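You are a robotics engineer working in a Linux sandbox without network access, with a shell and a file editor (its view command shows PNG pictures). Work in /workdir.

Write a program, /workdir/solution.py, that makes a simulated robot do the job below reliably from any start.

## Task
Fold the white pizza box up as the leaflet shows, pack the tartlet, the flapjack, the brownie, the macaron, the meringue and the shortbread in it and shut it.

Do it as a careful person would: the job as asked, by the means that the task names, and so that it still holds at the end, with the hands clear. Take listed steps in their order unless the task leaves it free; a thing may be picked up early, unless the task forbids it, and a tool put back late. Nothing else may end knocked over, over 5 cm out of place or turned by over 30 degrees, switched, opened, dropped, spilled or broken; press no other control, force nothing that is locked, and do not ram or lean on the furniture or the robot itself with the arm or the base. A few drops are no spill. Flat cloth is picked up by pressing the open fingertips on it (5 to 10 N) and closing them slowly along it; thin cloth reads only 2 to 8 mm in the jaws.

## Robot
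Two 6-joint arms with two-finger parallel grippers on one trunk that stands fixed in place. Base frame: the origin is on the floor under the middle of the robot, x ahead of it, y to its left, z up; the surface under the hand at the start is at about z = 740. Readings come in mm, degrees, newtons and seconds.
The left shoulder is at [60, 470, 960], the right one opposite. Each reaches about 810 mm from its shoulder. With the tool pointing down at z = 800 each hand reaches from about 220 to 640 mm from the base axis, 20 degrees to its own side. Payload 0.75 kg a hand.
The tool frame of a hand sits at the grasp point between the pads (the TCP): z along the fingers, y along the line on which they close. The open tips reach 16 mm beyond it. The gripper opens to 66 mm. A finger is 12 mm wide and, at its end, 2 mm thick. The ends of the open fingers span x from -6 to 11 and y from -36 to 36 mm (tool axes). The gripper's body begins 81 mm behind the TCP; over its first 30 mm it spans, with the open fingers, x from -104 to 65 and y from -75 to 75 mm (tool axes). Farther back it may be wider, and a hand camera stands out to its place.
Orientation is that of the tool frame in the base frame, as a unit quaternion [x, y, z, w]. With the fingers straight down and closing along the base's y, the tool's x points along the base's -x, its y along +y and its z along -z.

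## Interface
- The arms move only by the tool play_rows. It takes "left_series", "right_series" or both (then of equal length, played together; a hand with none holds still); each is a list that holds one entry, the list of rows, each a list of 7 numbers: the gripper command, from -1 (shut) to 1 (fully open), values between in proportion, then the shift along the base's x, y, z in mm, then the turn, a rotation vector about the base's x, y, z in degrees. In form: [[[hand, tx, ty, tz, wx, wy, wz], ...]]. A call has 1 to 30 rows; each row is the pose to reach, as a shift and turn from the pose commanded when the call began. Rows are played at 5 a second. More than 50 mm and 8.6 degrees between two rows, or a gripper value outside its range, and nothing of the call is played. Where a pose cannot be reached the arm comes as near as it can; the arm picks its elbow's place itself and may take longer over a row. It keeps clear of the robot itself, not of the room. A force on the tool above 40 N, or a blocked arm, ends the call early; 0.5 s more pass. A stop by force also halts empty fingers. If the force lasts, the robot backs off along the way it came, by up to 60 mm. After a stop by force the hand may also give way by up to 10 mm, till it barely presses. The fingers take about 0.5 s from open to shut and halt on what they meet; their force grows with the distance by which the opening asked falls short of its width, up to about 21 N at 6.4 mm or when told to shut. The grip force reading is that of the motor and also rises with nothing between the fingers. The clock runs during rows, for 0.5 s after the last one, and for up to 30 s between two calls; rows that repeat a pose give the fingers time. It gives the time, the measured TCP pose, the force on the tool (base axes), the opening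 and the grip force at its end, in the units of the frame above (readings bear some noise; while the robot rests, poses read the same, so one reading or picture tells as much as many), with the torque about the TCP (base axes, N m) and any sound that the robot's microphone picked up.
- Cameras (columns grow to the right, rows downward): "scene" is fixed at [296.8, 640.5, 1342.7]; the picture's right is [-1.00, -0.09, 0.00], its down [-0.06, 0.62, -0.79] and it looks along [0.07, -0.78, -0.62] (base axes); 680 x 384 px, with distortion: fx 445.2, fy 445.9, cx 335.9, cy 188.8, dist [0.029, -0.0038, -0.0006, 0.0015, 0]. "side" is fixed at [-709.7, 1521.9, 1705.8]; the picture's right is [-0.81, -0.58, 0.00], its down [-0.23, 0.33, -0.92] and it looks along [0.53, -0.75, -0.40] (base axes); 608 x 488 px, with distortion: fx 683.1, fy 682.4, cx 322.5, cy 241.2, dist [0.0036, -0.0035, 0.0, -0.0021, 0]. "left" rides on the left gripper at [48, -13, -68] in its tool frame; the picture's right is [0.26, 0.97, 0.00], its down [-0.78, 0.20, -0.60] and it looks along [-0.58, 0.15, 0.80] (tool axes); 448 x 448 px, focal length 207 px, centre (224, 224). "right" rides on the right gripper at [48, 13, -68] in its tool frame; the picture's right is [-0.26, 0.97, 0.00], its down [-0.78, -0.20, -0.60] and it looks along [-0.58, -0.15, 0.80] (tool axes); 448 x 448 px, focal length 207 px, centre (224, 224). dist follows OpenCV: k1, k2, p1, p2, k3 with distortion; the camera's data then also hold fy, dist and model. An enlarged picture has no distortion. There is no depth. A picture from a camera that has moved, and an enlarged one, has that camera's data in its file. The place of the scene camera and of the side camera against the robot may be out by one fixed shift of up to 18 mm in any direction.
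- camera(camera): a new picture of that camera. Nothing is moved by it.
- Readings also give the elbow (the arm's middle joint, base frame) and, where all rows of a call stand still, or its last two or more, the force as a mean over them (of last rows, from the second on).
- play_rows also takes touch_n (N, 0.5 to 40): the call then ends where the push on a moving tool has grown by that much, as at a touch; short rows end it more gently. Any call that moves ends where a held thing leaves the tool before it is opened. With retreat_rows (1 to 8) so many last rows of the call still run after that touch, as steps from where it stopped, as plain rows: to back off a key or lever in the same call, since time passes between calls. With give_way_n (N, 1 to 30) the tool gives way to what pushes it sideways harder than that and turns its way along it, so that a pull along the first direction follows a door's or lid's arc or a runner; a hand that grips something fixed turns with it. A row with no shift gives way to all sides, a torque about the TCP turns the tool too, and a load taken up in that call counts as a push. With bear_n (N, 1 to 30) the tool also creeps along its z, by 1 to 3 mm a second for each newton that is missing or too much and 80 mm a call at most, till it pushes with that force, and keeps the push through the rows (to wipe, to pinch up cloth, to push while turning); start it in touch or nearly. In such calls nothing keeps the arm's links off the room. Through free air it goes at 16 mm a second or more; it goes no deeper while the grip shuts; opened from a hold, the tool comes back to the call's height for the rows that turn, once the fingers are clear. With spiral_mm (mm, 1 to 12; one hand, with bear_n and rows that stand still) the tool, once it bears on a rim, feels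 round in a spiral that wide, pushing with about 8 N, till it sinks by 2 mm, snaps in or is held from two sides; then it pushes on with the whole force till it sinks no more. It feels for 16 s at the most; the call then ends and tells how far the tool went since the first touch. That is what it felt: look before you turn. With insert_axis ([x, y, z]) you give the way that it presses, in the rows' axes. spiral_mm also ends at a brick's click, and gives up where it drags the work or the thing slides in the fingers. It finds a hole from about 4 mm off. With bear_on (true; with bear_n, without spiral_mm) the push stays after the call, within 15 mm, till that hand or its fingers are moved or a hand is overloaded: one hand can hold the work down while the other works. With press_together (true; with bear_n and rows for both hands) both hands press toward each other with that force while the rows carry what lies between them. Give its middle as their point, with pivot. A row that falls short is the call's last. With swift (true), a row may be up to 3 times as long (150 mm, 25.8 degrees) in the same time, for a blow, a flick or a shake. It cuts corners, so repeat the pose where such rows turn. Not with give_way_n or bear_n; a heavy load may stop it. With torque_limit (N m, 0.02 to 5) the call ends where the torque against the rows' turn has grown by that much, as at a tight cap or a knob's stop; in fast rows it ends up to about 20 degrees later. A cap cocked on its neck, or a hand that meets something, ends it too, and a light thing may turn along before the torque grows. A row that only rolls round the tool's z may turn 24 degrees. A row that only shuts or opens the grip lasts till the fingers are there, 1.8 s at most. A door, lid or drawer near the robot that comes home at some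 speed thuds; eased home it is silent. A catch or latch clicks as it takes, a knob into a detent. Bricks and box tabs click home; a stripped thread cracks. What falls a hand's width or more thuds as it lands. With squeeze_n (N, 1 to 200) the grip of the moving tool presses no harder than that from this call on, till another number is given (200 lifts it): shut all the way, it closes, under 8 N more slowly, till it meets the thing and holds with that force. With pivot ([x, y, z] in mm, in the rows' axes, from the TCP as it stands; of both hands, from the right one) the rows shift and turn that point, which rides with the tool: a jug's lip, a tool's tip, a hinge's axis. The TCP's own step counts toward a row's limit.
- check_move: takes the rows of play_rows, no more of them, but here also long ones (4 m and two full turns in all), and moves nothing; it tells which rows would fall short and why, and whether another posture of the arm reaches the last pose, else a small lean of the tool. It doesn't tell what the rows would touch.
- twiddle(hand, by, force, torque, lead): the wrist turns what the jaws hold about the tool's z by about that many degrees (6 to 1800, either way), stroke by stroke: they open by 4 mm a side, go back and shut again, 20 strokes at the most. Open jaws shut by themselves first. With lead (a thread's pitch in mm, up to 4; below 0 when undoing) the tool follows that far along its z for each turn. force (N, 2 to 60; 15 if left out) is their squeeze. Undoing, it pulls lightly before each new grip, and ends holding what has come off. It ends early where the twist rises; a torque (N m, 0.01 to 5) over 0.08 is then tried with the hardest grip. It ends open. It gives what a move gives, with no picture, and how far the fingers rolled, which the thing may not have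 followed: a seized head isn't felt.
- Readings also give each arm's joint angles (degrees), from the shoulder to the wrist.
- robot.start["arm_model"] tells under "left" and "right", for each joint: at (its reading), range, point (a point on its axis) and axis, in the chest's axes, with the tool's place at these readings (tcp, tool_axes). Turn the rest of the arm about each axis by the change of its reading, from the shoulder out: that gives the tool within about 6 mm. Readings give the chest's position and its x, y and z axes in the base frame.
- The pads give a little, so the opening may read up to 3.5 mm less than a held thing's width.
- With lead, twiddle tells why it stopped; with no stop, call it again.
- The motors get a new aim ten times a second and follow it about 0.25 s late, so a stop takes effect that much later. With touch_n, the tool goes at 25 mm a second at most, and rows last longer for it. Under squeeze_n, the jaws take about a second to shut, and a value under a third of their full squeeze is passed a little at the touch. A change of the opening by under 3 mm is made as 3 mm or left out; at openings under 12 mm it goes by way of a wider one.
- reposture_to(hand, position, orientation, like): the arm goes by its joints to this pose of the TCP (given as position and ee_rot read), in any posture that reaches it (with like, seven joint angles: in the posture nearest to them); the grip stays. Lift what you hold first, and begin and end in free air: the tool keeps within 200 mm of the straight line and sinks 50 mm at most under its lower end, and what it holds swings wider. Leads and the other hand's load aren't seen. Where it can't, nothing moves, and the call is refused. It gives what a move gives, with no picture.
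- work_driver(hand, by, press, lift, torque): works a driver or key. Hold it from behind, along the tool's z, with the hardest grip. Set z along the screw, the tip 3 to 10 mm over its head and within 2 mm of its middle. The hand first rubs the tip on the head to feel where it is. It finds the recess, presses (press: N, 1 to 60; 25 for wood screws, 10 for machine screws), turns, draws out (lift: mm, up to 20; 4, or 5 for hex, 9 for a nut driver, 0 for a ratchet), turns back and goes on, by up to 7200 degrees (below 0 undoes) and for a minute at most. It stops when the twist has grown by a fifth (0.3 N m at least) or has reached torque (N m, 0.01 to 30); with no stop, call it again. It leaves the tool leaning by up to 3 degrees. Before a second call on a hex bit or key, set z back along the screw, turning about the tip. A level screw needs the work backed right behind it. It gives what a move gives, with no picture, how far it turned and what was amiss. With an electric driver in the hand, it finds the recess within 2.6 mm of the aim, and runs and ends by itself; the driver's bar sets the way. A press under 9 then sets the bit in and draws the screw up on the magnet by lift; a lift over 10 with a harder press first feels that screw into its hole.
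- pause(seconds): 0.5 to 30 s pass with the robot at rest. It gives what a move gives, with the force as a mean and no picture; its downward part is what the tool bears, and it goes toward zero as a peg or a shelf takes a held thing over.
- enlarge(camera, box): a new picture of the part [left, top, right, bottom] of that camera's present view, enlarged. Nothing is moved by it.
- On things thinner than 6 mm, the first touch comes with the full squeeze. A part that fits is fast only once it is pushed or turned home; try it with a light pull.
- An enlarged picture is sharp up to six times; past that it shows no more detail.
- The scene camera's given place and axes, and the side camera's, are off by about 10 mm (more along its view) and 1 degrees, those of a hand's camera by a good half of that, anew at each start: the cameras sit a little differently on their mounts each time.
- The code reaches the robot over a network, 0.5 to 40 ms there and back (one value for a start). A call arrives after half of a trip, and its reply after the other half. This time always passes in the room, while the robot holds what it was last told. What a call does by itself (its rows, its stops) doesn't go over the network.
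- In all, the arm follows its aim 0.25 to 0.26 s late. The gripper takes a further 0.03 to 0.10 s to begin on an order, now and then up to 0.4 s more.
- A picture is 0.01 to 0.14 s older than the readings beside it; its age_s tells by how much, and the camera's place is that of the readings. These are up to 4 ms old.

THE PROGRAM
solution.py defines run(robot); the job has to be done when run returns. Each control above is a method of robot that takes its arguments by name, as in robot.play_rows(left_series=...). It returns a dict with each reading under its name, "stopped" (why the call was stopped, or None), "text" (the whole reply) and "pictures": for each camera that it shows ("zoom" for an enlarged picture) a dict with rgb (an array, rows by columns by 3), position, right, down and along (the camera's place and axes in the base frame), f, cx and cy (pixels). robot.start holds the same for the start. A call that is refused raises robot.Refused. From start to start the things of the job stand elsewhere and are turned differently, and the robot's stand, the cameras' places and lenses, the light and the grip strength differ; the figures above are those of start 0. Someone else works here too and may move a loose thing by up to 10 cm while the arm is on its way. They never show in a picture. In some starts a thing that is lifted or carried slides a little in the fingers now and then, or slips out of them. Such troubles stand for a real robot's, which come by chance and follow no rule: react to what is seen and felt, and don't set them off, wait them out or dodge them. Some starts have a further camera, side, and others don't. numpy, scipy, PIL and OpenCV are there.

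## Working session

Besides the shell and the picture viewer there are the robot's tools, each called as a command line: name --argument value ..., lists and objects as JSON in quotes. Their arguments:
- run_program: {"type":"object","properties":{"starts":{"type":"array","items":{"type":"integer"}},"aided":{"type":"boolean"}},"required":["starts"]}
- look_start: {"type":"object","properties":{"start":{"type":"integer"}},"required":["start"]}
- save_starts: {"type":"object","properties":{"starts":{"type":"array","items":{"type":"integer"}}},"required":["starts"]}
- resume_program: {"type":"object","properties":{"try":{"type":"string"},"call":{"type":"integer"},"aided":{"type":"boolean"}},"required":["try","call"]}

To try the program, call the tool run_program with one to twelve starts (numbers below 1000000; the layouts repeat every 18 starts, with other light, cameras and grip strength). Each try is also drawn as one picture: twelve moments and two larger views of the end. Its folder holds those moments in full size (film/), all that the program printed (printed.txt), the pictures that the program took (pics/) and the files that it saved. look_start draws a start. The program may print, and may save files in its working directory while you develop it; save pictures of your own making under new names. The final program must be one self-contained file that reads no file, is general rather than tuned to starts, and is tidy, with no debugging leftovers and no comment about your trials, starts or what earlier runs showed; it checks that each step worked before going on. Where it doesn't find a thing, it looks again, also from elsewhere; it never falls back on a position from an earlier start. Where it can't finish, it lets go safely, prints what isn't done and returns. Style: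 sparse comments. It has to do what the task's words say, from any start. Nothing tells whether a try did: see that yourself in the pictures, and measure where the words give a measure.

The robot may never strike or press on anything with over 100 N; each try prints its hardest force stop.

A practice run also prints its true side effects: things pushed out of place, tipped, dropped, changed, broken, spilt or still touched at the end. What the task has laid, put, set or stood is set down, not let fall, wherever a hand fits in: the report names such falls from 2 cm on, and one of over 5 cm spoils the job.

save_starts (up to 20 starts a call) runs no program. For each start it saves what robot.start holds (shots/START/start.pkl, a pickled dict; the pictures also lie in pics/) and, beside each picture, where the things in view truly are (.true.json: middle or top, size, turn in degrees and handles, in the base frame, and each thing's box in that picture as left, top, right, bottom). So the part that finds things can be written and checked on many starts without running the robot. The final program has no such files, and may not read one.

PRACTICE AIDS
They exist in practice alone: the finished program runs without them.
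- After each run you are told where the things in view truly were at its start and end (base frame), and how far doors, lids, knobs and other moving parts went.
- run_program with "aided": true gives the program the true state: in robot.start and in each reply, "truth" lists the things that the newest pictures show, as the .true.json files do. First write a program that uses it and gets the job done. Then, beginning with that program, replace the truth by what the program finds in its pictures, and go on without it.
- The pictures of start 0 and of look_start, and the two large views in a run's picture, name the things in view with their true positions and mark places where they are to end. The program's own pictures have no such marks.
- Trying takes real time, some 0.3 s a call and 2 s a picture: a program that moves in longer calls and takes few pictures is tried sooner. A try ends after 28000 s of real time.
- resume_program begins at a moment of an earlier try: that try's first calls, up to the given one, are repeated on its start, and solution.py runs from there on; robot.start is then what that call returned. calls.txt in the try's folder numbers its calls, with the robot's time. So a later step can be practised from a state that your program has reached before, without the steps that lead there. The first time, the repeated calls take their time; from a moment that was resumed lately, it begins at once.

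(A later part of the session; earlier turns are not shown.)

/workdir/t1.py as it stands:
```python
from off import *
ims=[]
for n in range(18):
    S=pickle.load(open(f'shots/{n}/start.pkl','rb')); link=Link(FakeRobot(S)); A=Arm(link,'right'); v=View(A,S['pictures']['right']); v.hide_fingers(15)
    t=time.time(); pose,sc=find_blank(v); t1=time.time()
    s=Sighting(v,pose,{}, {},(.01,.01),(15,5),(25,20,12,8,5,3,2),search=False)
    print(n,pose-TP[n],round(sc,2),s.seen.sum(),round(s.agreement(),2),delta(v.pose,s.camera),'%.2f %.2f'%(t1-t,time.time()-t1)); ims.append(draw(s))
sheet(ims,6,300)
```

View /workdir/v/m.png

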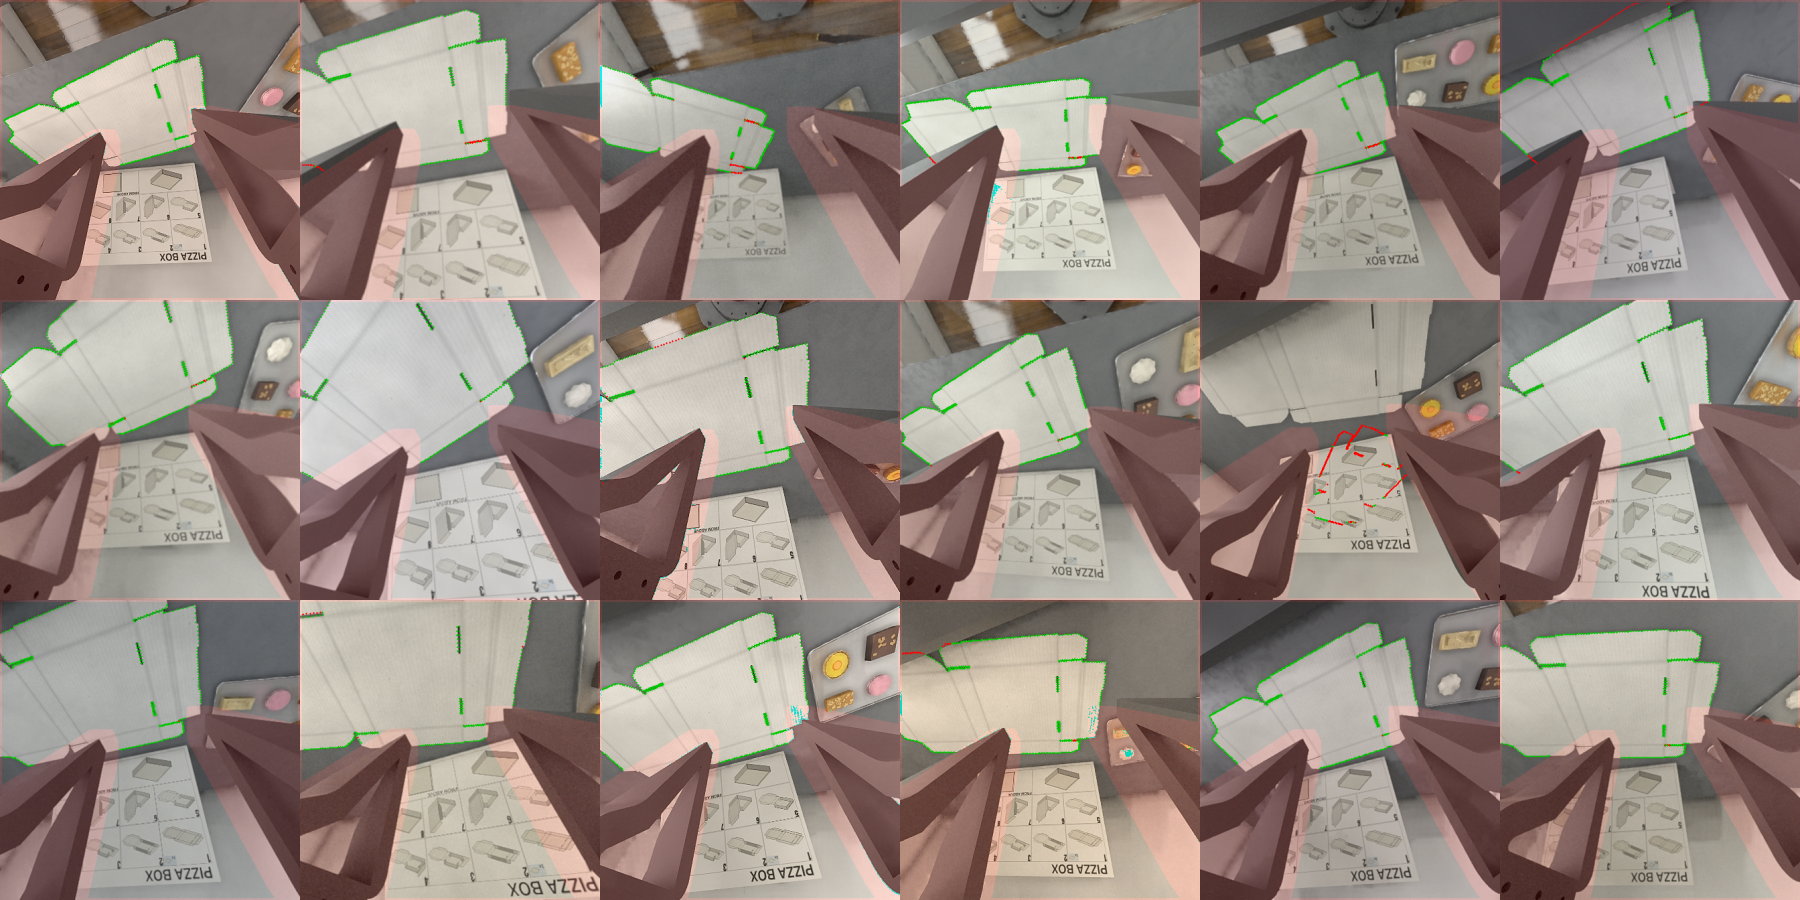

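```bash
cd /workdir; ls; wc -l p/*.py src/*.py; cat p/a_geo.py p/b_box.py
```

```text
Z.pkl
an1.py
an10.py
an2.py
an3.py
an4.py
an5.py
an6.py
an7.py
an8.py
an9.py
fit5.pkl
lay.py
lib.py
lp.py
mk0.sh
mont.py
off.py
p
pics
rect.py
runs
shots
solution.py
src
start0
t1.py
tools_truth.py
truepose.npy
v
  100 p/a_geo.py
  111 p/b_box.py
  217 p/c_arm.py
  230 p/d_see.py
  112 src/arm0.py
  117 src/arm1.py
   23 src/exp0.py
   65 src/geo0.py
   26 src/kin0.py
   65 src/prim0.py
  206 src/prim1.py
    2 src/start0.py
 1274 total
"""Fold a pizza box, pack six pastries in it and shut it. Lengths in mm, angles in degrees, forces in N."""
import cv2
import numpy as np
from scipy.optimize import least_squares
from scipy.spatial.transform import Rotation

X, Y, Z = np.eye(3)
TABLE = 740.0


class Failed(Exception):
    pass


class Blocked(Exception):
    pass


# ---------------------------------------------------------------- geometry

def rot(v):
    return cv2.Rodrigues(np.radians(np.asarray(v, float)))[0]


def rotvec(R):
    return np.degrees(cv2.Rodrigues(np.ascontiguousarray(R))[0][:, 0])


def frame(R=None, p=(0, 0, 0)):
    T = np.eye(4)
    T[:3, 3] = p
    if R is not None:
        T[:3, :3] = R
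    return T


def shift(x=0, y=0, z=0):
    return frame(None, (x, y, z))


def about(point, turn):
    R = rot(turn)
    return frame(R, point - R @ point)


def inv(T):
    return frame(T[:3, :3].T, -T[:3, 3] @ T[:3, :3])


def apply(T, points):
    return np.asarray(points, float) @ T[:3, :3].T + T[:3, 3]


def nudge(T, d):
    return frame(rot(d[3:]) @ T[:3, :3], T[:3, 3] + d[:3])


def delta(A, B):
    return np.r_[B[:3, 3] - A[:3, 3], rotvec(B[:3, :3] @ A[:3, :3].T)]


def gap(A, B):
    return np.linalg.norm(delta(A, B).reshape(2, 3), axis=1)


def blend(A, B, t):
    return nudge(A, t * delta(A, B))


def on_table(pose):
    return frame(rot(Z * pose[2]), (pose[0], pose[1], TABLE))


def cos(a):
    return np.cos(np.radians(a))


def sin(a):
    return np.sin(np.radians(a))


def ray(a):
    return np.array([cos(a), sin(a)])


def heading(v):
    return np.degrees(np.arctan2(v[1], v[0]))


def wrap(a):
    return (a + 180) % 360 - 180


def down(yaw=0):
    return rot(Z * yaw) @ np.diag([-1.0, 1, -1])


def tip_pose(point, R, y=0):
    """The tool pose that puts a fingertip, y to the side of the tool's axis, at the point."""
    return frame(R, np.asarray(point, float) - R @ (0, y, 16))


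# ---------------------------------------------------------------- the box
# Box frame: origin under the middle of the base, +x to the "near" side, +y to the lid.

CARD = 2.8


def mirrored(half):
    return half + [(-x, y) for x, y in half[::-1]]


def box_panels():
    """name: (parent, point on the crease, direction away from it, outline of the flat panel)"""
    panels = {
        'base': (None, None, None, mirrored([(101.5, -106.6), (101.5, 106.4)])),
        'front': ('base', (0, -106.6), -90, mirrored([(102.6, -154.6), (102.6, -106.6)])),
        'rim': ('front', (0, -154.6), -90, mirrored([(99, -161.4), (99, -154.6)])),
        'inner': ('rim', (0, -161.4), -90, mirrored([(40, -205.4), (41, -208.4), (70.5, -208.4), (71.5, -205.4),
                                                    (95.5, -205.4), (99, -161.4)])),
        'back': ('base', (0, 106.4), 90, mirrored([(101.6, 106.4), (101.6, 154.6)])),
        'lid': ('back', (0, 154.6), 90, mirrored([(98.3, 154.6), (98.3, 357.4)])),
        'flap': ('lid', (0, 357.4), 90, mirrored([(92.2, 357.4), (80.8, 397)])),
    }
    halves = {
        'wall': ('base', (101.5, 0), 0, [(101.5, -103.2), (149.6, -103.2), (149.6, 103.2), (101.5, 103.2)]),
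        'front ear': ('wall', (125, -103.2), -90, [(104.6, -161.7), (137.5, -161.7), (147.3, -142),
                                                  (147.3, -103.2), (104.6, -103.2)]),
        'back ear': ('wall', (125, 103.2), 90, [(104.8, 103.2), (147.8, 103.2), (147.8, 138.5),
                                                (137.8, 157.8), (105, 157.8)]),
        'wing': ('lid', (98.3, 270), 0, [(98.3, 160.4), (106.1, 162.4), (115, 169.2), (127.1, 185.5),
                                         (137.4, 204), (137.4, 335), (98.3, 350)]),
    }
    for side, s in (('near ', 1), ('far ', -1)):
        for name, (parent, (x, y), way, outline) in halves.items():
            panels[side + name] = (side + parent if parent == 'wall' else parent, (s * x, y),
                                   way or 90 - 90 * s, [(s * u, v) for u, v in outline[::s]])
    return panels


PANELS = box_panels()
NAMES = list(PANELS)
SLOTS = [[(x, -101.4), (x, -97.1), (x + 36.2, -97.1), (x + 36.2, -101.4)] for x in (37.8, -74)]
PLAN_SCALE, PLAN_ORIGIN = 4, np.array([155, 215])


def plan_cell(points):
    return (np.asarray(points) + PLAN_ORIGIN) * PLAN_SCALE


def box_plan():
    plan = np.full((620 * PLAN_SCALE, 310 * PLAN_SCALE), -1, np.int8)
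    shapes = [(k, PANELS[name][3]) for k, name in enumerate(NAMES)] + [(-1, slot) for slot in SLOTS]
    for k, outline in shapes:
        cv2.fillPoly(plan, [np.int32(plan_cell(outline) * 8 - 4)], k, shift=3)
    return plan


PLAN = box_plan()


def panel_at(points):
    cell = np.clip(plan_cell(points), 0, np.array(PLAN.shape[::-1]) - 1).astype(int)
    return PLAN[cell[..., 1], cell[..., 0]]


def box_edges(step=5):
    """Points along the edges of both faces of all panels: panel, point, direction, is it a crease."""
    rows = []
    for k, outline in [(k, PANELS[name][3]) for k, name in enumerate(NAMES)] + [(0, slot) for slot in SLOTS]:
        outline = np.array(outline, float)
        for a, b in zip(outline, np.roll(outline, -1, 0)):
            length = np.linalg.norm(b - a)
            n, d = int(length / step), (b - a) / length
            for t in (np.arange(n) + .5) / max(n, 1):
                p = a + t * (b - a)
                crease = panel_at(p + .8 * np.array([d[1], -d[0]])) >= 0
                rows += [(k, *p, z, *d, 0, crease) for z in (0, CARD)]
    rows = np.array(rows)
    return rows[:, 0].astype(int), rows[:, 1:4], rows[:, 4:7], rows[:, 7] > 0


EDGE_PANEL, EDGE_POINT, EDGE_WAY, EDGE_CREASE = box_edges()


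def panel_frames(angles, base=np.eye(4)):
    frames = {'base': base}
    for name, (parent, point, way, _) in list(PANELS.items())[1:]:
        a = angles.get(name, 0)
        frames[name] = frames[parent]
        if a:
            frames[name] = frames[name] @ about(np.array([*point, CARD / 2]), a * np.array([sin(way), -cos(way), 0]))
    return frames


def hangs_on(name, others):
    return name is not None and (name in others or hangs_on(PANELS[name][0], others))


def cast(frames, origin, rays):
    """What each ray meets first: its depth, and whether that is a white face."""
    start = np.einsum('ki,kij->kj', origin - frames[:, :3, 3], frames[:, :3, :3])[:, None]
    way = np.einsum('ni,kij->knj', rays, frames[:, :3, :3])
    t = np.sort([(z - start[..., 2]) / (way[..., 2] + 1e-9) for z in (0, CARD)], axis=0)
    depth, face = np.full(t[0].shape, np.inf), None
    for part in (1, .67, .33, 0):
        d = t[0] + part * (t[1] - t[0])
        face = (panel_at(start[..., :2] + d[..., None] * way[..., :2]) == np.arange(len(frames))[:, None]) & (d > 0)
        depth[face] = d[face]
    first, n = depth.argmin(0), np.arange(len(rays))
    return depth[first, n], face[first, n]
```

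```bash
cd /workdir; cat p/c_arm.py p/d_see.py p/off.py p/t1.py
```

```text
# ---------------------------------------------------------------- the arms

JOINTS = [0, 1, 3, 4, 5, 6]
STIFFNESS = np.array([1.5, 4.8, 4.0, 1.0, 1.9, .3])    # N m per degree
SAG = np.array([0, -.14, -.16, -.7, -.4, 0])           # degrees per N m of own weight
FRICTION = np.array([.26, .17, .2, .22, .18, .33])     # degrees
LOAD_FRICTION = np.array([0, .078, .11, 0, 0, 0])      # degrees per N m
FOREARM_TO_TCP, REACH = 200, 592


class Chain:
    def __init__(self, start, name):
        model = start['arm_model'][name]
        chest = frame(Rotation.from_matrix(np.array(start['chest axes']).T).as_matrix(), start['chest position'])
        self.at, self.range = np.array(model['at'])[JOINTS], np.array(model['range'])[JOINTS]
        self.points = apply(chest, model['point'])[JOINTS]
        axes = np.array(model['axis'])[JOINTS] @ chest[:3, :3].T
        self.axes = axes / np.linalg.norm(axes, axis=1)[:, None]
        self.tool = chest @ frame(Rotation.from_matrix(np.array(model['tool_axes']).T).as_matrix(), model['tcp'])
        self.shoulder = self.points[1]

    def links(self, q):
        T, points, axes = np.eye(4), [], []
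        for point, axis, turn in zip(self.points, self.axes, q - self.at):
            points.append(T[:3, :3] @ point + T[:3, 3])
            axes.append(T[:3, :3] @ axis)
            T = T @ about(point, axis * turn)
        return T @ self.tool, np.array(points), np.array(axes)

    def pose(self, q):
        return self.links(q)[0]

    def jacobian(self, q):
        T, points, axes = self.links(q)
        return T, np.vstack([np.radians(np.cross(axes, T[:3, 3] - points)).T, axes.T])

    def weight(self, q):
        T, p, axes = self.links(q)
        mass = np.array([.79, .32, .41, .12, .62])
        centre = np.array([.3 * p[1] + .7 * p[2], .65 * p[2] + .35 * p[4], .17 * p[2] + .83 * p[4],
                           *apply(T, [(0, 0, -160), (-25, 0, -100)])])
        arm = np.einsum('jk,k,jki->ji', np.triu(np.ones((6, 5)), -1), mass, centre[None] - p[:, None])
        return 9.81e-3 * (arm[:, 0] * axes[:, 1] - arm[:, 1] * axes[:, 0])

    def solve(self, T, q):
        q, weights = np.array(q, float), np.array([1, 1, 1, 3, 3, 3])
        for _ in range(40):
            now, J = self.jacobian(q)
            e, J = delta(now, T), J * weights[:, None]
            if abs(e).max() < .02:
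                break
            d = np.linalg.solve(J.T @ J + .02 * np.eye(6), J.T @ (e * weights))
            q = np.clip(q + d * min(1, 20 / (abs(d).max() + 1e-9)), *self.range.T)
        return q


class Link:
    """Passes calls to the robot and keeps its last readings."""

    def __init__(self, robot):
        self.robot, self.last = robot, robot.start

    def __call__(self, control, **arguments):
        reply = getattr(self.robot, control)(**arguments)
        if 'right_position' in reply:
            self.last = reply
        return reply


class Arm:
    """Moves the true tool: undoes the joints' offsets, and leads the soft joints by their sag, friction and load."""

    def __init__(self, link, name):
        self.link, self.name = link, name
        self.chain = Chain(link.last, name)
        self.shoulder = self.chain.shoulder
        self.nominal_mount = inv(self.read()) @ camera_pose(link.last['pictures'][name])
        self.calibrate(np.zeros(18))
        self.opening, self.trim, self.slip = self.width, np.zeros((2, 6)), np.zeros(6)
        self.command, self.loaded, self.goal, self.planned = None, False, self.pose, self.joints

    def calibrate(self, errors):
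        self.errors, self.offsets = errors, errors[:6]
        self.base = shift(*errors[6:9]) @ about(self.shoulder, errors[9:12])
        self.mount = nudge(self.nominal_mount, errors[12:])

    def read(self):
        last = self.link.last
        return frame(Rotation.from_quat(last[self.name + '_ee_rot']).as_matrix(), last[self.name + '_position'])

    @property
    def joints(self):
        q = np.array(self.link.last[self.name + '_joint angles'])[JOINTS]
        T, J = self.chain.jacobian(q)
        return q + np.linalg.solve(J.T @ J + np.eye(6), J.T @ delta(T, self.read()))

    @property
    def pose(self):
        return self.pose_at(self.joints)

    @property
    def width(self):
        return self.link.last[self.name + '_width']

    @property
    def force(self):
        return np.array(self.link.last[self.name + '_ft_force'])

    def pose_at(self, q):
        return self.base @ self.chain.pose(q + self.offsets)

    def joints_for(self, T, near):
        return self.chain.solve(inv(self.base) @ T, near + self.offsets) - self.offsets

    def roll(self, T):
        wrist = apply(T, (0, 0, -FOREARM_TO_TCP))
        return wrap(heading(wrist - self.shoulder) - heading((T[1, 1] - T[0, 0], -T[1, 0] - T[0, 1])))

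    def posture(self, T):
        sign = self.chain.axes[0, 2]
        bearing = heading(apply(T, (0, 0, -FOREARM_TO_TCP)) - self.shoulder)
        return self.joints_for(T, np.array([sign * bearing, 20, 80, 0, 80, np.clip(sign * self.roll(T), -170, 170)]))

    def slack(self, T):
        return REACH - np.linalg.norm(apply(T, (0, 0, -FOREARM_TO_TCP)) - self.shoulder)

    def resync(self):
        """Gives the robot a known commanded pose again; only in free air."""
        target = shift(z=6) @ self.read()
        self.link('reposture_to', hand=self.name, position=target[:3, 3].tolist(),
                  orientation=Rotation.from_matrix(target[:3, :3]).as_quat().tolist(),
                  like=list(self.link.last[self.name + '_joint angles']))
        self.command, self.synced, self.loaded, self.goal = target, True, False, self.pose

    def lead(self, q, torque=0):
        weight = self.chain.weight(q)
        return SAG * weight + (FRICTION + LOAD_FRICTION * abs(weight - torque)) * self.slip + torque / STIFFNESS

    def play(self, poses, openings=None, push=(0, 0, 0), finger=0, **options):
        """Follows the poses, pushing with the given force at the given fingertip (-1, 0 or 1)."""
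        if self.command is None:
            self.resync()
        push = np.broadcast_to(np.asarray(push, float), (len(poses), 3))
        openings = np.broadcast_to(np.clip(self.opening if openings is None else openings, 0, 66), len(poses))
        loaded, before = bool(push.any()), self.joints
        q = self.planned if loaded and self.loaded else before
        rows, last, travel = [], self.command, np.zeros(6)
        limit = np.array([48, 8.3]) * (3 if options.get('swift') else 1)
        for T, force, opening in zip(poses, push, openings):
            d = self.joints_for(T, q) - q
            q, travel = q + d, np.where(travel * d < 0, 0, travel) + d
            self.slip = np.sign(d) + (self.slip - np.sign(d)) * np.exp(-abs(d) / (.25 if loaded else .06))
            J = self.chain.jacobian(q)[1]
            moment = np.cross(T[:3, :3] @ (0, finger * opening / 2, 16), force)
            torque = (np.degrees(J[:3].T @ force) + J[3:].T @ moment) / 1000
            aim = q + self.lead(q, torque) + self.trim[0] * (1 - self.slip) / 2 + self.trim[1] * (1 + self.slip) / 2
            target = self.chain.pose(aim)
            n = int(max(1, *np.ceil(gap(last, target) / limit)))
            rows += [(blend(last, target, k / n), self.opening + (opening - self.opening) * k / n)
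                     for k in range(1, n + 1)]
            last, self.opening = target, float(opening)
        self.planned, self.goal, self.loaded = q, poses[-1], loaded
        self.send(rows, options)
        if not loaded:
            q = self.joints
            self.trim *= np.exp(-abs(q - before) / 30)
            miss = np.clip(aim - q - self.lead(q), -1, 1)
            for k, way in enumerate((-1, 1)):
                self.trim[k] += np.where((self.slip * way > .7) & (travel * way > .08), .7 * (miss - self.trim[k]), 0)
        return self.link.last

    def send(self, rows, options):
        for k in range(0, len(rows), 30):
            series = [[w / 33 - 1, *delta(self.command, T).tolist()] for T, w in rows[k:k + 30]]
            reply = self.link('play_rows', **{self.name + '_series': [series]}, **options)
            self.command = rows[k:k + 30][-1][0]
            if reply['stopped'] or 'measured one' in reply['text']:
                self.command, self.planned, self.goal = self.read(), self.joints, self.pose
                self.synced = self.loaded = False
                raise Blocked(reply['stopped'] or 'out of reach')

    def go(self, T, opening=None, step=30, turn=7, hold=0, **options):
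        n = int(max(1, *np.ceil(gap(self.goal, T) / (step, turn))))
        return self.play([blend(self.goal, T, min(k / n, 1)) for k in range(1, n + 1 + hold)], opening, **options)

    def rise(self, height, **options):
        return self.go(shift(z=height) @ self.goal, **options)

    def fly(self, T, opening=None, speed=2):
        """A move in free air: straight for the tool, and by the joints for its turn."""
        if self.command is None or not self.synced:
            self.resync()
        start, q = self.pose, self.joints
        turn = self.posture(T) - q
        n = int(max(abs(turn).max() / 7.5, gap(start, T)[0] / 35) / speed) + 1
        poses = [frame(self.pose_at(q + t * turn)[:3, :3], start[:3, 3] + t * (T[:3, 3] - start[:3, 3]))
                 for t in np.arange(1, n + 1) / n]
        self.play(poses, opening, **({'swift': True} if speed > 1 else {}))

    def settle(self, tries=2, tolerance=1):
        for _ in range(tries):
            miss = gap(self.pose @ shift(z=16), self.goal @ shift(z=16))
            if miss[0] < tolerance and miss[1] < .4 * tolerance:
                break
            self.play([self.goal])

    def vantage(self, target, distance, lean=(0, 0), roll=0):
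        """A pose that points at the target; lean is toward the shoulder and across, and grows till it is in reach."""
        bearing = heading(target - self.shoulder)
        for more in range(0, 45, 3):
            R = rot(Z * bearing) @ rot((lean[1], -min(lean[0] + more, 55), 0)) @ down(-roll)
            T = tip_pose(target - distance * R[:, 2], R)
            if self.slack(T) > 10:
                return T
        return shift(*ray(bearing) * (self.slack(T) - 20)) @ T


# ---------------------------------------------------------------- pictures

FINGER = np.array([(5.1, 0, 16), (-5.1, 0, 16), (5.1, 2.2, 16), (-5.1, 2.2, 16), (15.5, 6, -38), (17, 20, -38),
                   (26, 8, -50), (26, 45, -50), (-29, 8, -54), (-29, 22, -54), (-22, 8, -72), (15, 8, -72),
                   (-22, 45, -72), (15, 45, -72)])
BINS = 16


def camera_pose(picture):
    axes = np.array([picture['right'], picture['down'], picture['along']]).T
    return frame(Rotation.from_matrix(axes).as_matrix(), picture['position'])


def sample(image, uv):
    flat = np.float32(uv).reshape(-1, uv.shape[-2], 2)
    return cv2.remap(image, flat, None, cv2.INTER_LINEAR, borderMode=cv2.BORDER_REPLICATE).reshape(uv.shape[:-1])


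class View:
    """A hand camera's picture with the arm's joints at that moment."""

    def __init__(self, arm, picture):
        self.arm, self.joints, self.width = arm, arm.joints, arm.width
        self.rgb, self.f = picture['rgb'], picture['f']
        self.centre = np.array([picture['cx'], picture['cy']]) - .5
        self.log = cv2.GaussianBlur(np.log(np.float32(self.rgb).mean(2) + 10), (0, 0), .8)
        self.hide_fingers()

    @property
    def pose(self):
        return self.arm.pose_at(self.joints) @ self.arm.mount

    def hide_fingers(self, margin=5):
        mask = np.ones(self.log.shape, np.uint8)
        mask[3:-3, 3:-3] = 0
        fingers = np.zeros_like(mask)
        for side in (1, -1):
            for part in (FINGER[:6], FINGER[[0, 1, 2, 3, 4, 5, 8, 9]], FINGER[4:]):
                uv = self.project((part + (0, self.width / 2, 0)) * (1, side, 1), self.arm.mount)
                cv2.fillConvexPoly(fingers, cv2.convexHull(np.int32(np.clip(uv, -3000, 3000))), 1)
        self.hidden = np.float32(mask | cv2.dilate(fingers, np.ones((2 * margin + 1,) * 2, np.uint8)))

    def project(self, points, camera):
        local = (points - camera[:3, 3]) @ camera[:3, :3]
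        return self.f * local[..., :2] / np.maximum(local[..., 2:], 1e-3) + self.centre

    def rays(self, uv, camera):
        return np.c_[(uv - self.centre) / self.f, np.ones(len(uv))] @ camera[:3, :3].T

    def normals(self, points, ways, camera):
        uv = self.project(points, camera)
        along = self.project(points + ways, camera) - uv
        length = np.linalg.norm(along, axis=1) + 1e-9
        return uv, np.c_[along[:, 1], -along[:, 0]] / length[:, None], length

    def from_above(self, corner, size, scale, height, camera=None):
        """The picture laid on a level plane (rows along x), and where it is seen."""
        grid = np.stack(np.meshgrid(*[c + (np.arange(n) + .5) * scale for c, n in zip(corner, size)],
                                    [height], indexing='ij'), -1)[:, :, 0]
        uv = np.float32(np.clip(self.project(grid, self.pose if camera is None else camera), -9, 999))
        return cv2.remap(self.rgb, uv, None, cv2.INTER_LINEAR), sample(self.hidden, uv) < .1

    def find_edges(self, uv, normals, reach, image=None):
        """How far along each normal the nearest strong step from light to dark lies, and how strong it is."""
        k = np.arange(-reach - 1, reach + 1.1, .5)
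        path = uv[:, None] + k[:, None] * normals[:, None]
        profile = sample(self.log if image is None else image, path)
        fall, k = profile[:, :-2] - profile[:, 2:], k[1:-1]
        if image is None:
            fall *= sample(self.hidden, path[:, 1:-1]) < .5
        best = (np.minimum(fall, .25) * np.exp(-.5 * (k / reach) ** 2) + .05 * fall).argmax(1)
        n = np.arange(len(uv))
        for _ in range(4):
            i = np.clip(best, 1, len(k) - 2)
            a, b, c = fall[n, i - 1], fall[n, i], fall[n, i + 1]
            best = i + (c > b) - (a > b)
        return k[i] + .25 * np.clip((a - c) / np.minimum(a - 2 * b + c, -1e-6), -1, 1), b

    def edge_maps(self, spread):
        gx, gy = (cv2.Sobel(self.log, cv2.CV_32F, *d) / 8 for d in ((1, 0), (0, 1)))
        kernel, maps = cv2.getStructuringElement(cv2.MORPH_ELLIPSE, (2 * spread + 1,) * 2), []
        for a in np.arange(BINS) * 360 / BINS:
            fall = np.float32(-gx * cos(a) - gy * sin(a) - abs(gy * cos(a) - gx * sin(a)))
            fall = np.clip(fall * 10, 0, 1) * (1 - self.hidden)
            maps.append((cv2.GaussianBlur(cv2.dilate(fall, kernel), (0, 0), .5 * spread) - .3) * (1 - self.hidden))
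        return np.array(maps)


def edge_support(maps, uv, normals):
    cell = np.clip(uv + .5, 0, np.array(maps.shape[:0:-1]) - 1).astype(int)
    return maps[np.round(heading(normals.T) * BINS / 360).astype(int) % BINS, cell[..., 1], cell[..., 0]]


def stacked(angles, pose):
    return np.array(list(panel_frames(angles, on_table(pose)).values()))


def edge_points(frames, index):
    own = frames[EDGE_PANEL[index]]
    return np.einsum('nij,nj->ni', own[:, :3, :3], EDGE_POINT[index]) + own[:, :3, 3]


def visible_edges(view, camera, frames, panels):
    """The edge points that part white card from something dark: index, pixel, normal to the dark side, weight."""
    index = np.flatnonzero(np.isin(EDGE_PANEL, [NAMES.index(name) for name in panels]))
    points = edge_points(frames, index)
    ways = np.einsum('nij,nj->ni', frames[EDGE_PANEL[index], :3, :3], EDGE_WAY[index])
    uv, normals, length = view.normals(points, ways, camera)
    depth = (points - camera[:3, 3]) @ camera[:3, 2]
    keep = (depth > 20) & (length > .25) & (sample(view.hidden, np.clip(uv, -9, 999)[None])[0] < .1)
    index, uv, normals, depth, length = (a[keep] for a in (index, uv, normals, depth, length))
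    hits, faces = cast(frames, camera[:3, 3], view.rays(np.r_[uv - .5 * normals, uv + .5 * normals], camera))
    hits, faces = hits.reshape(2, -1), faces.reshape(2, -1)
    keep = (faces[0] != faces[1]) & (abs(hits - depth).min(0) < 2 + .015 * depth) & (hits.min(0) > .95 * depth - 3)
    keep &= ~EDGE_CREASE[index] | np.isinf(hits.max(0))
    return index[keep], uv[keep], (normals * np.where(faces[0], 1, -1)[:, None])[keep], np.minimum(length, 1.5)[keep]


def robust_step(residuals, x, spread, scale, origin=0):
    """Some reweighted Gauss-Newton steps with a prior; gives x, the residuals and the information matrix."""
    prior = np.diag(1 / spread ** 2)
    e = residuals(x)
    J = np.stack([(residuals(x + h) - e) / .01 for h in np.eye(len(x)) * .01], 1)
    for k in range(3):
        s = max(scale / (2 + k), .7)
        w = 1 / (1 + (e / s) ** 2) ** 2 / s ** 2 / 3
        information = J.T @ (J * w[:, None]) + prior
        d = np.linalg.solve(information, J.T @ (w * e) + prior @ (x - origin))
        x, e = x - d, e - J @ d
    return x, e, information


class Sighting:
    """The box's edges fitted to one view. doubts: the creases to be measured, with how far each may be off."""

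    def __init__(self, view, pose, angles, doubts, pose_doubt, camera_doubt=(1, .3), reaches=(6, 4, 3, 2), search=True):
        self.view, self.pose, self.angles = view, np.array(pose, float), dict(angles)
        self.camera = view.pose
        if search:
            maps = view.edge_maps(2)
            self.search_pose(maps, [name for name, d in doubts.items() if d > 4], pose_doubt)
            for name in NAMES:
                if doubts.get(name, 0) > 2:
                    self.search_angle(maps, name, doubts)
        self.refine(doubts, pose_doubt, camera_doubt, reaches)

    def search_pose(self, maps, loose, doubt):
        panels = [name for name in NAMES if not hangs_on(name, loose)]
        frames = stacked(self.angles, self.pose)
        index, _, normals, weight = visible_edges(self.view, self.camera, frames, panels)
        if len(index) < 10:
            return
        thin = slice(None, None, len(index) // 200 + 1)
        points, normals, weight = edge_points(frames, index[thin]), normals[thin], weight[thin]
        pivot = np.r_[points[:, :2].mean(0), 0]
        steps = np.arange(-2.5 * doubt[0], 2.5 * doubt[0] + .1, max(1.5, doubt[0] / 6))
        moves = np.stack(np.meshgrid(steps, steps, [0]), -1).reshape(-1, 3)
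        best = -np.inf
        for turn in np.arange(-2.5 * doubt[1], 2.5 * doubt[1] + .1, max(1, doubt[1] / 3)):
            T = about(pivot, Z * turn)
            uv = self.view.project(apply(T, points) + moves[:, None], self.camera)
            score = edge_support(maps, uv, normals) @ weight - (moves ** 2).sum(1) / doubt[0] ** 2 - (turn / doubt[1]) ** 2
            if score.max() > best:
                best = score.max()
                found = np.r_[(apply(T, (*self.pose[:2], 0)) + moves[score.argmax()])[:2], self.pose[2] + turn]
        self.pose = found

    def search_angle(self, maps, name, doubts):
        later = [n for n, d in doubts.items() if d > 4 and n != name and hangs_on(n, [name])]
        panels = [n for n in NAMES if hangs_on(n, [name]) and not hangs_on(n, later)]
        guess, doubt = self.angles.get(name, 0), doubts[name]
        tries = np.arange(max(guess - 2.5 * doubt, -1), min(guess + 2.5 * doubt, 150), 1.2 if name in ('back', 'lid') else 2.5)
        scores = []
        for angle in tries:
            frames = stacked({**self.angles, name: angle}, self.pose)
            _, uv, normals, weight = visible_edges(self.view, self.camera, frames, panels)
            scores.append(edge_support(maps, uv, normals) @ weight - ((angle - guess) / doubt) ** 2)
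        self.angles[name] = tries[np.argmax(scores)]

    def refine(self, doubts, pose_doubt, camera_doubt, reaches):
        view, free = self.view, list(doubts)
        spread = np.r_[np.repeat(camera_doubt, 3), pose_doubt[0], pose_doubt[0], pose_doubt[1], [doubts[n] for n in free]]
        x = origin = np.r_[np.zeros(6), self.pose, [self.angles.get(n, 0) for n in free]]

        def state(x):
            return nudge(self.camera, x[:6]), stacked({**self.angles, **dict(zip(free, x[9:]))}, x[6:9])

        def residuals(x):
            camera, frames = state(x)
            return (view.project(edge_points(frames, index[good]), camera) * normals[good]).sum(1) - target[good]

        self.fits, self.seen, self.doubt = np.zeros(len(NAMES)), np.zeros(len(NAMES)), dict(doubts)
        self.covariance = np.diag(spread ** 2)
        for reach in reaches:
            index, uv, normals, _ = visible_edges(view, *state(x), NAMES)
            if len(index) < 10:
                return
            along, strength = view.find_edges(uv, normals, reach)
            good, target = strength > .06, (uv * normals).sum(1) + along
            x, e, information = robust_step(residuals, x, spread, reach, origin)
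        self.camera, self.pose, self.covariance = state(x)[0], x[6:9], np.linalg.inv(information)
        self.angles.update(zip(free, x[9:]))
        self.doubt = dict(zip(free, np.sqrt(np.diag(self.covariance)[9:])))
        self.seen = np.bincount(EDGE_PANEL[index], minlength=len(NAMES))
        self.fits = np.bincount(EDGE_PANEL[index[good][abs(e) < 1.3]], minlength=len(NAMES))

    def agreement(self, *panels):
        k = [NAMES.index(name) for name in panels or NAMES]
        return self.fits[k].sum() / (self.seen[k].sum() + 4)


def find_blank(view):
    """The flat blank anywhere on the table, roughly: white inside its outline and dark around it."""
    corner, scale = np.array([-200, -1100]), 5
    rgb, seen = view.from_above(corner, (260, 340), scale, TABLE)
    light = np.log(np.float32(rgb).min(2) + 10)
    dark, white = np.percentile(light[80:180][seen[80:180]], (20, 92))
    light = np.float32(np.clip(4 * (light - dark) / (white - dark) - 2.4, -1, 1) * seen)
    grid = np.stack(np.meshgrid(*[np.arange(-70, 71) * scale] * 2, [0], indexing='ij'), -1)[:, :, 0]
    best = -np.inf
    for yaw in range(0, 360, 4):
        inside = np.uint8(panel_at((grid @ rot(Z * yaw))[..., :2] + (0, 95)) >= 0)
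        template = np.float32(2.5 * inside - 1.5 * cv2.dilate(inside, np.ones((11, 11), np.uint8)))
        score = cv2.matchTemplate(light, template, cv2.TM_CCORR) / inside.sum()
        if score.max() > best:
            cell = np.array(np.unravel_index(score.argmax(), score.shape))
            best, pose = score.max(), np.r_[corner + (cell + 70.5) * scale - 95 * ray(yaw + 90), yaw]
    return pose, bestcat: p/off.py: No such file or directory
cat: p/t1.py: No such file or directory
```

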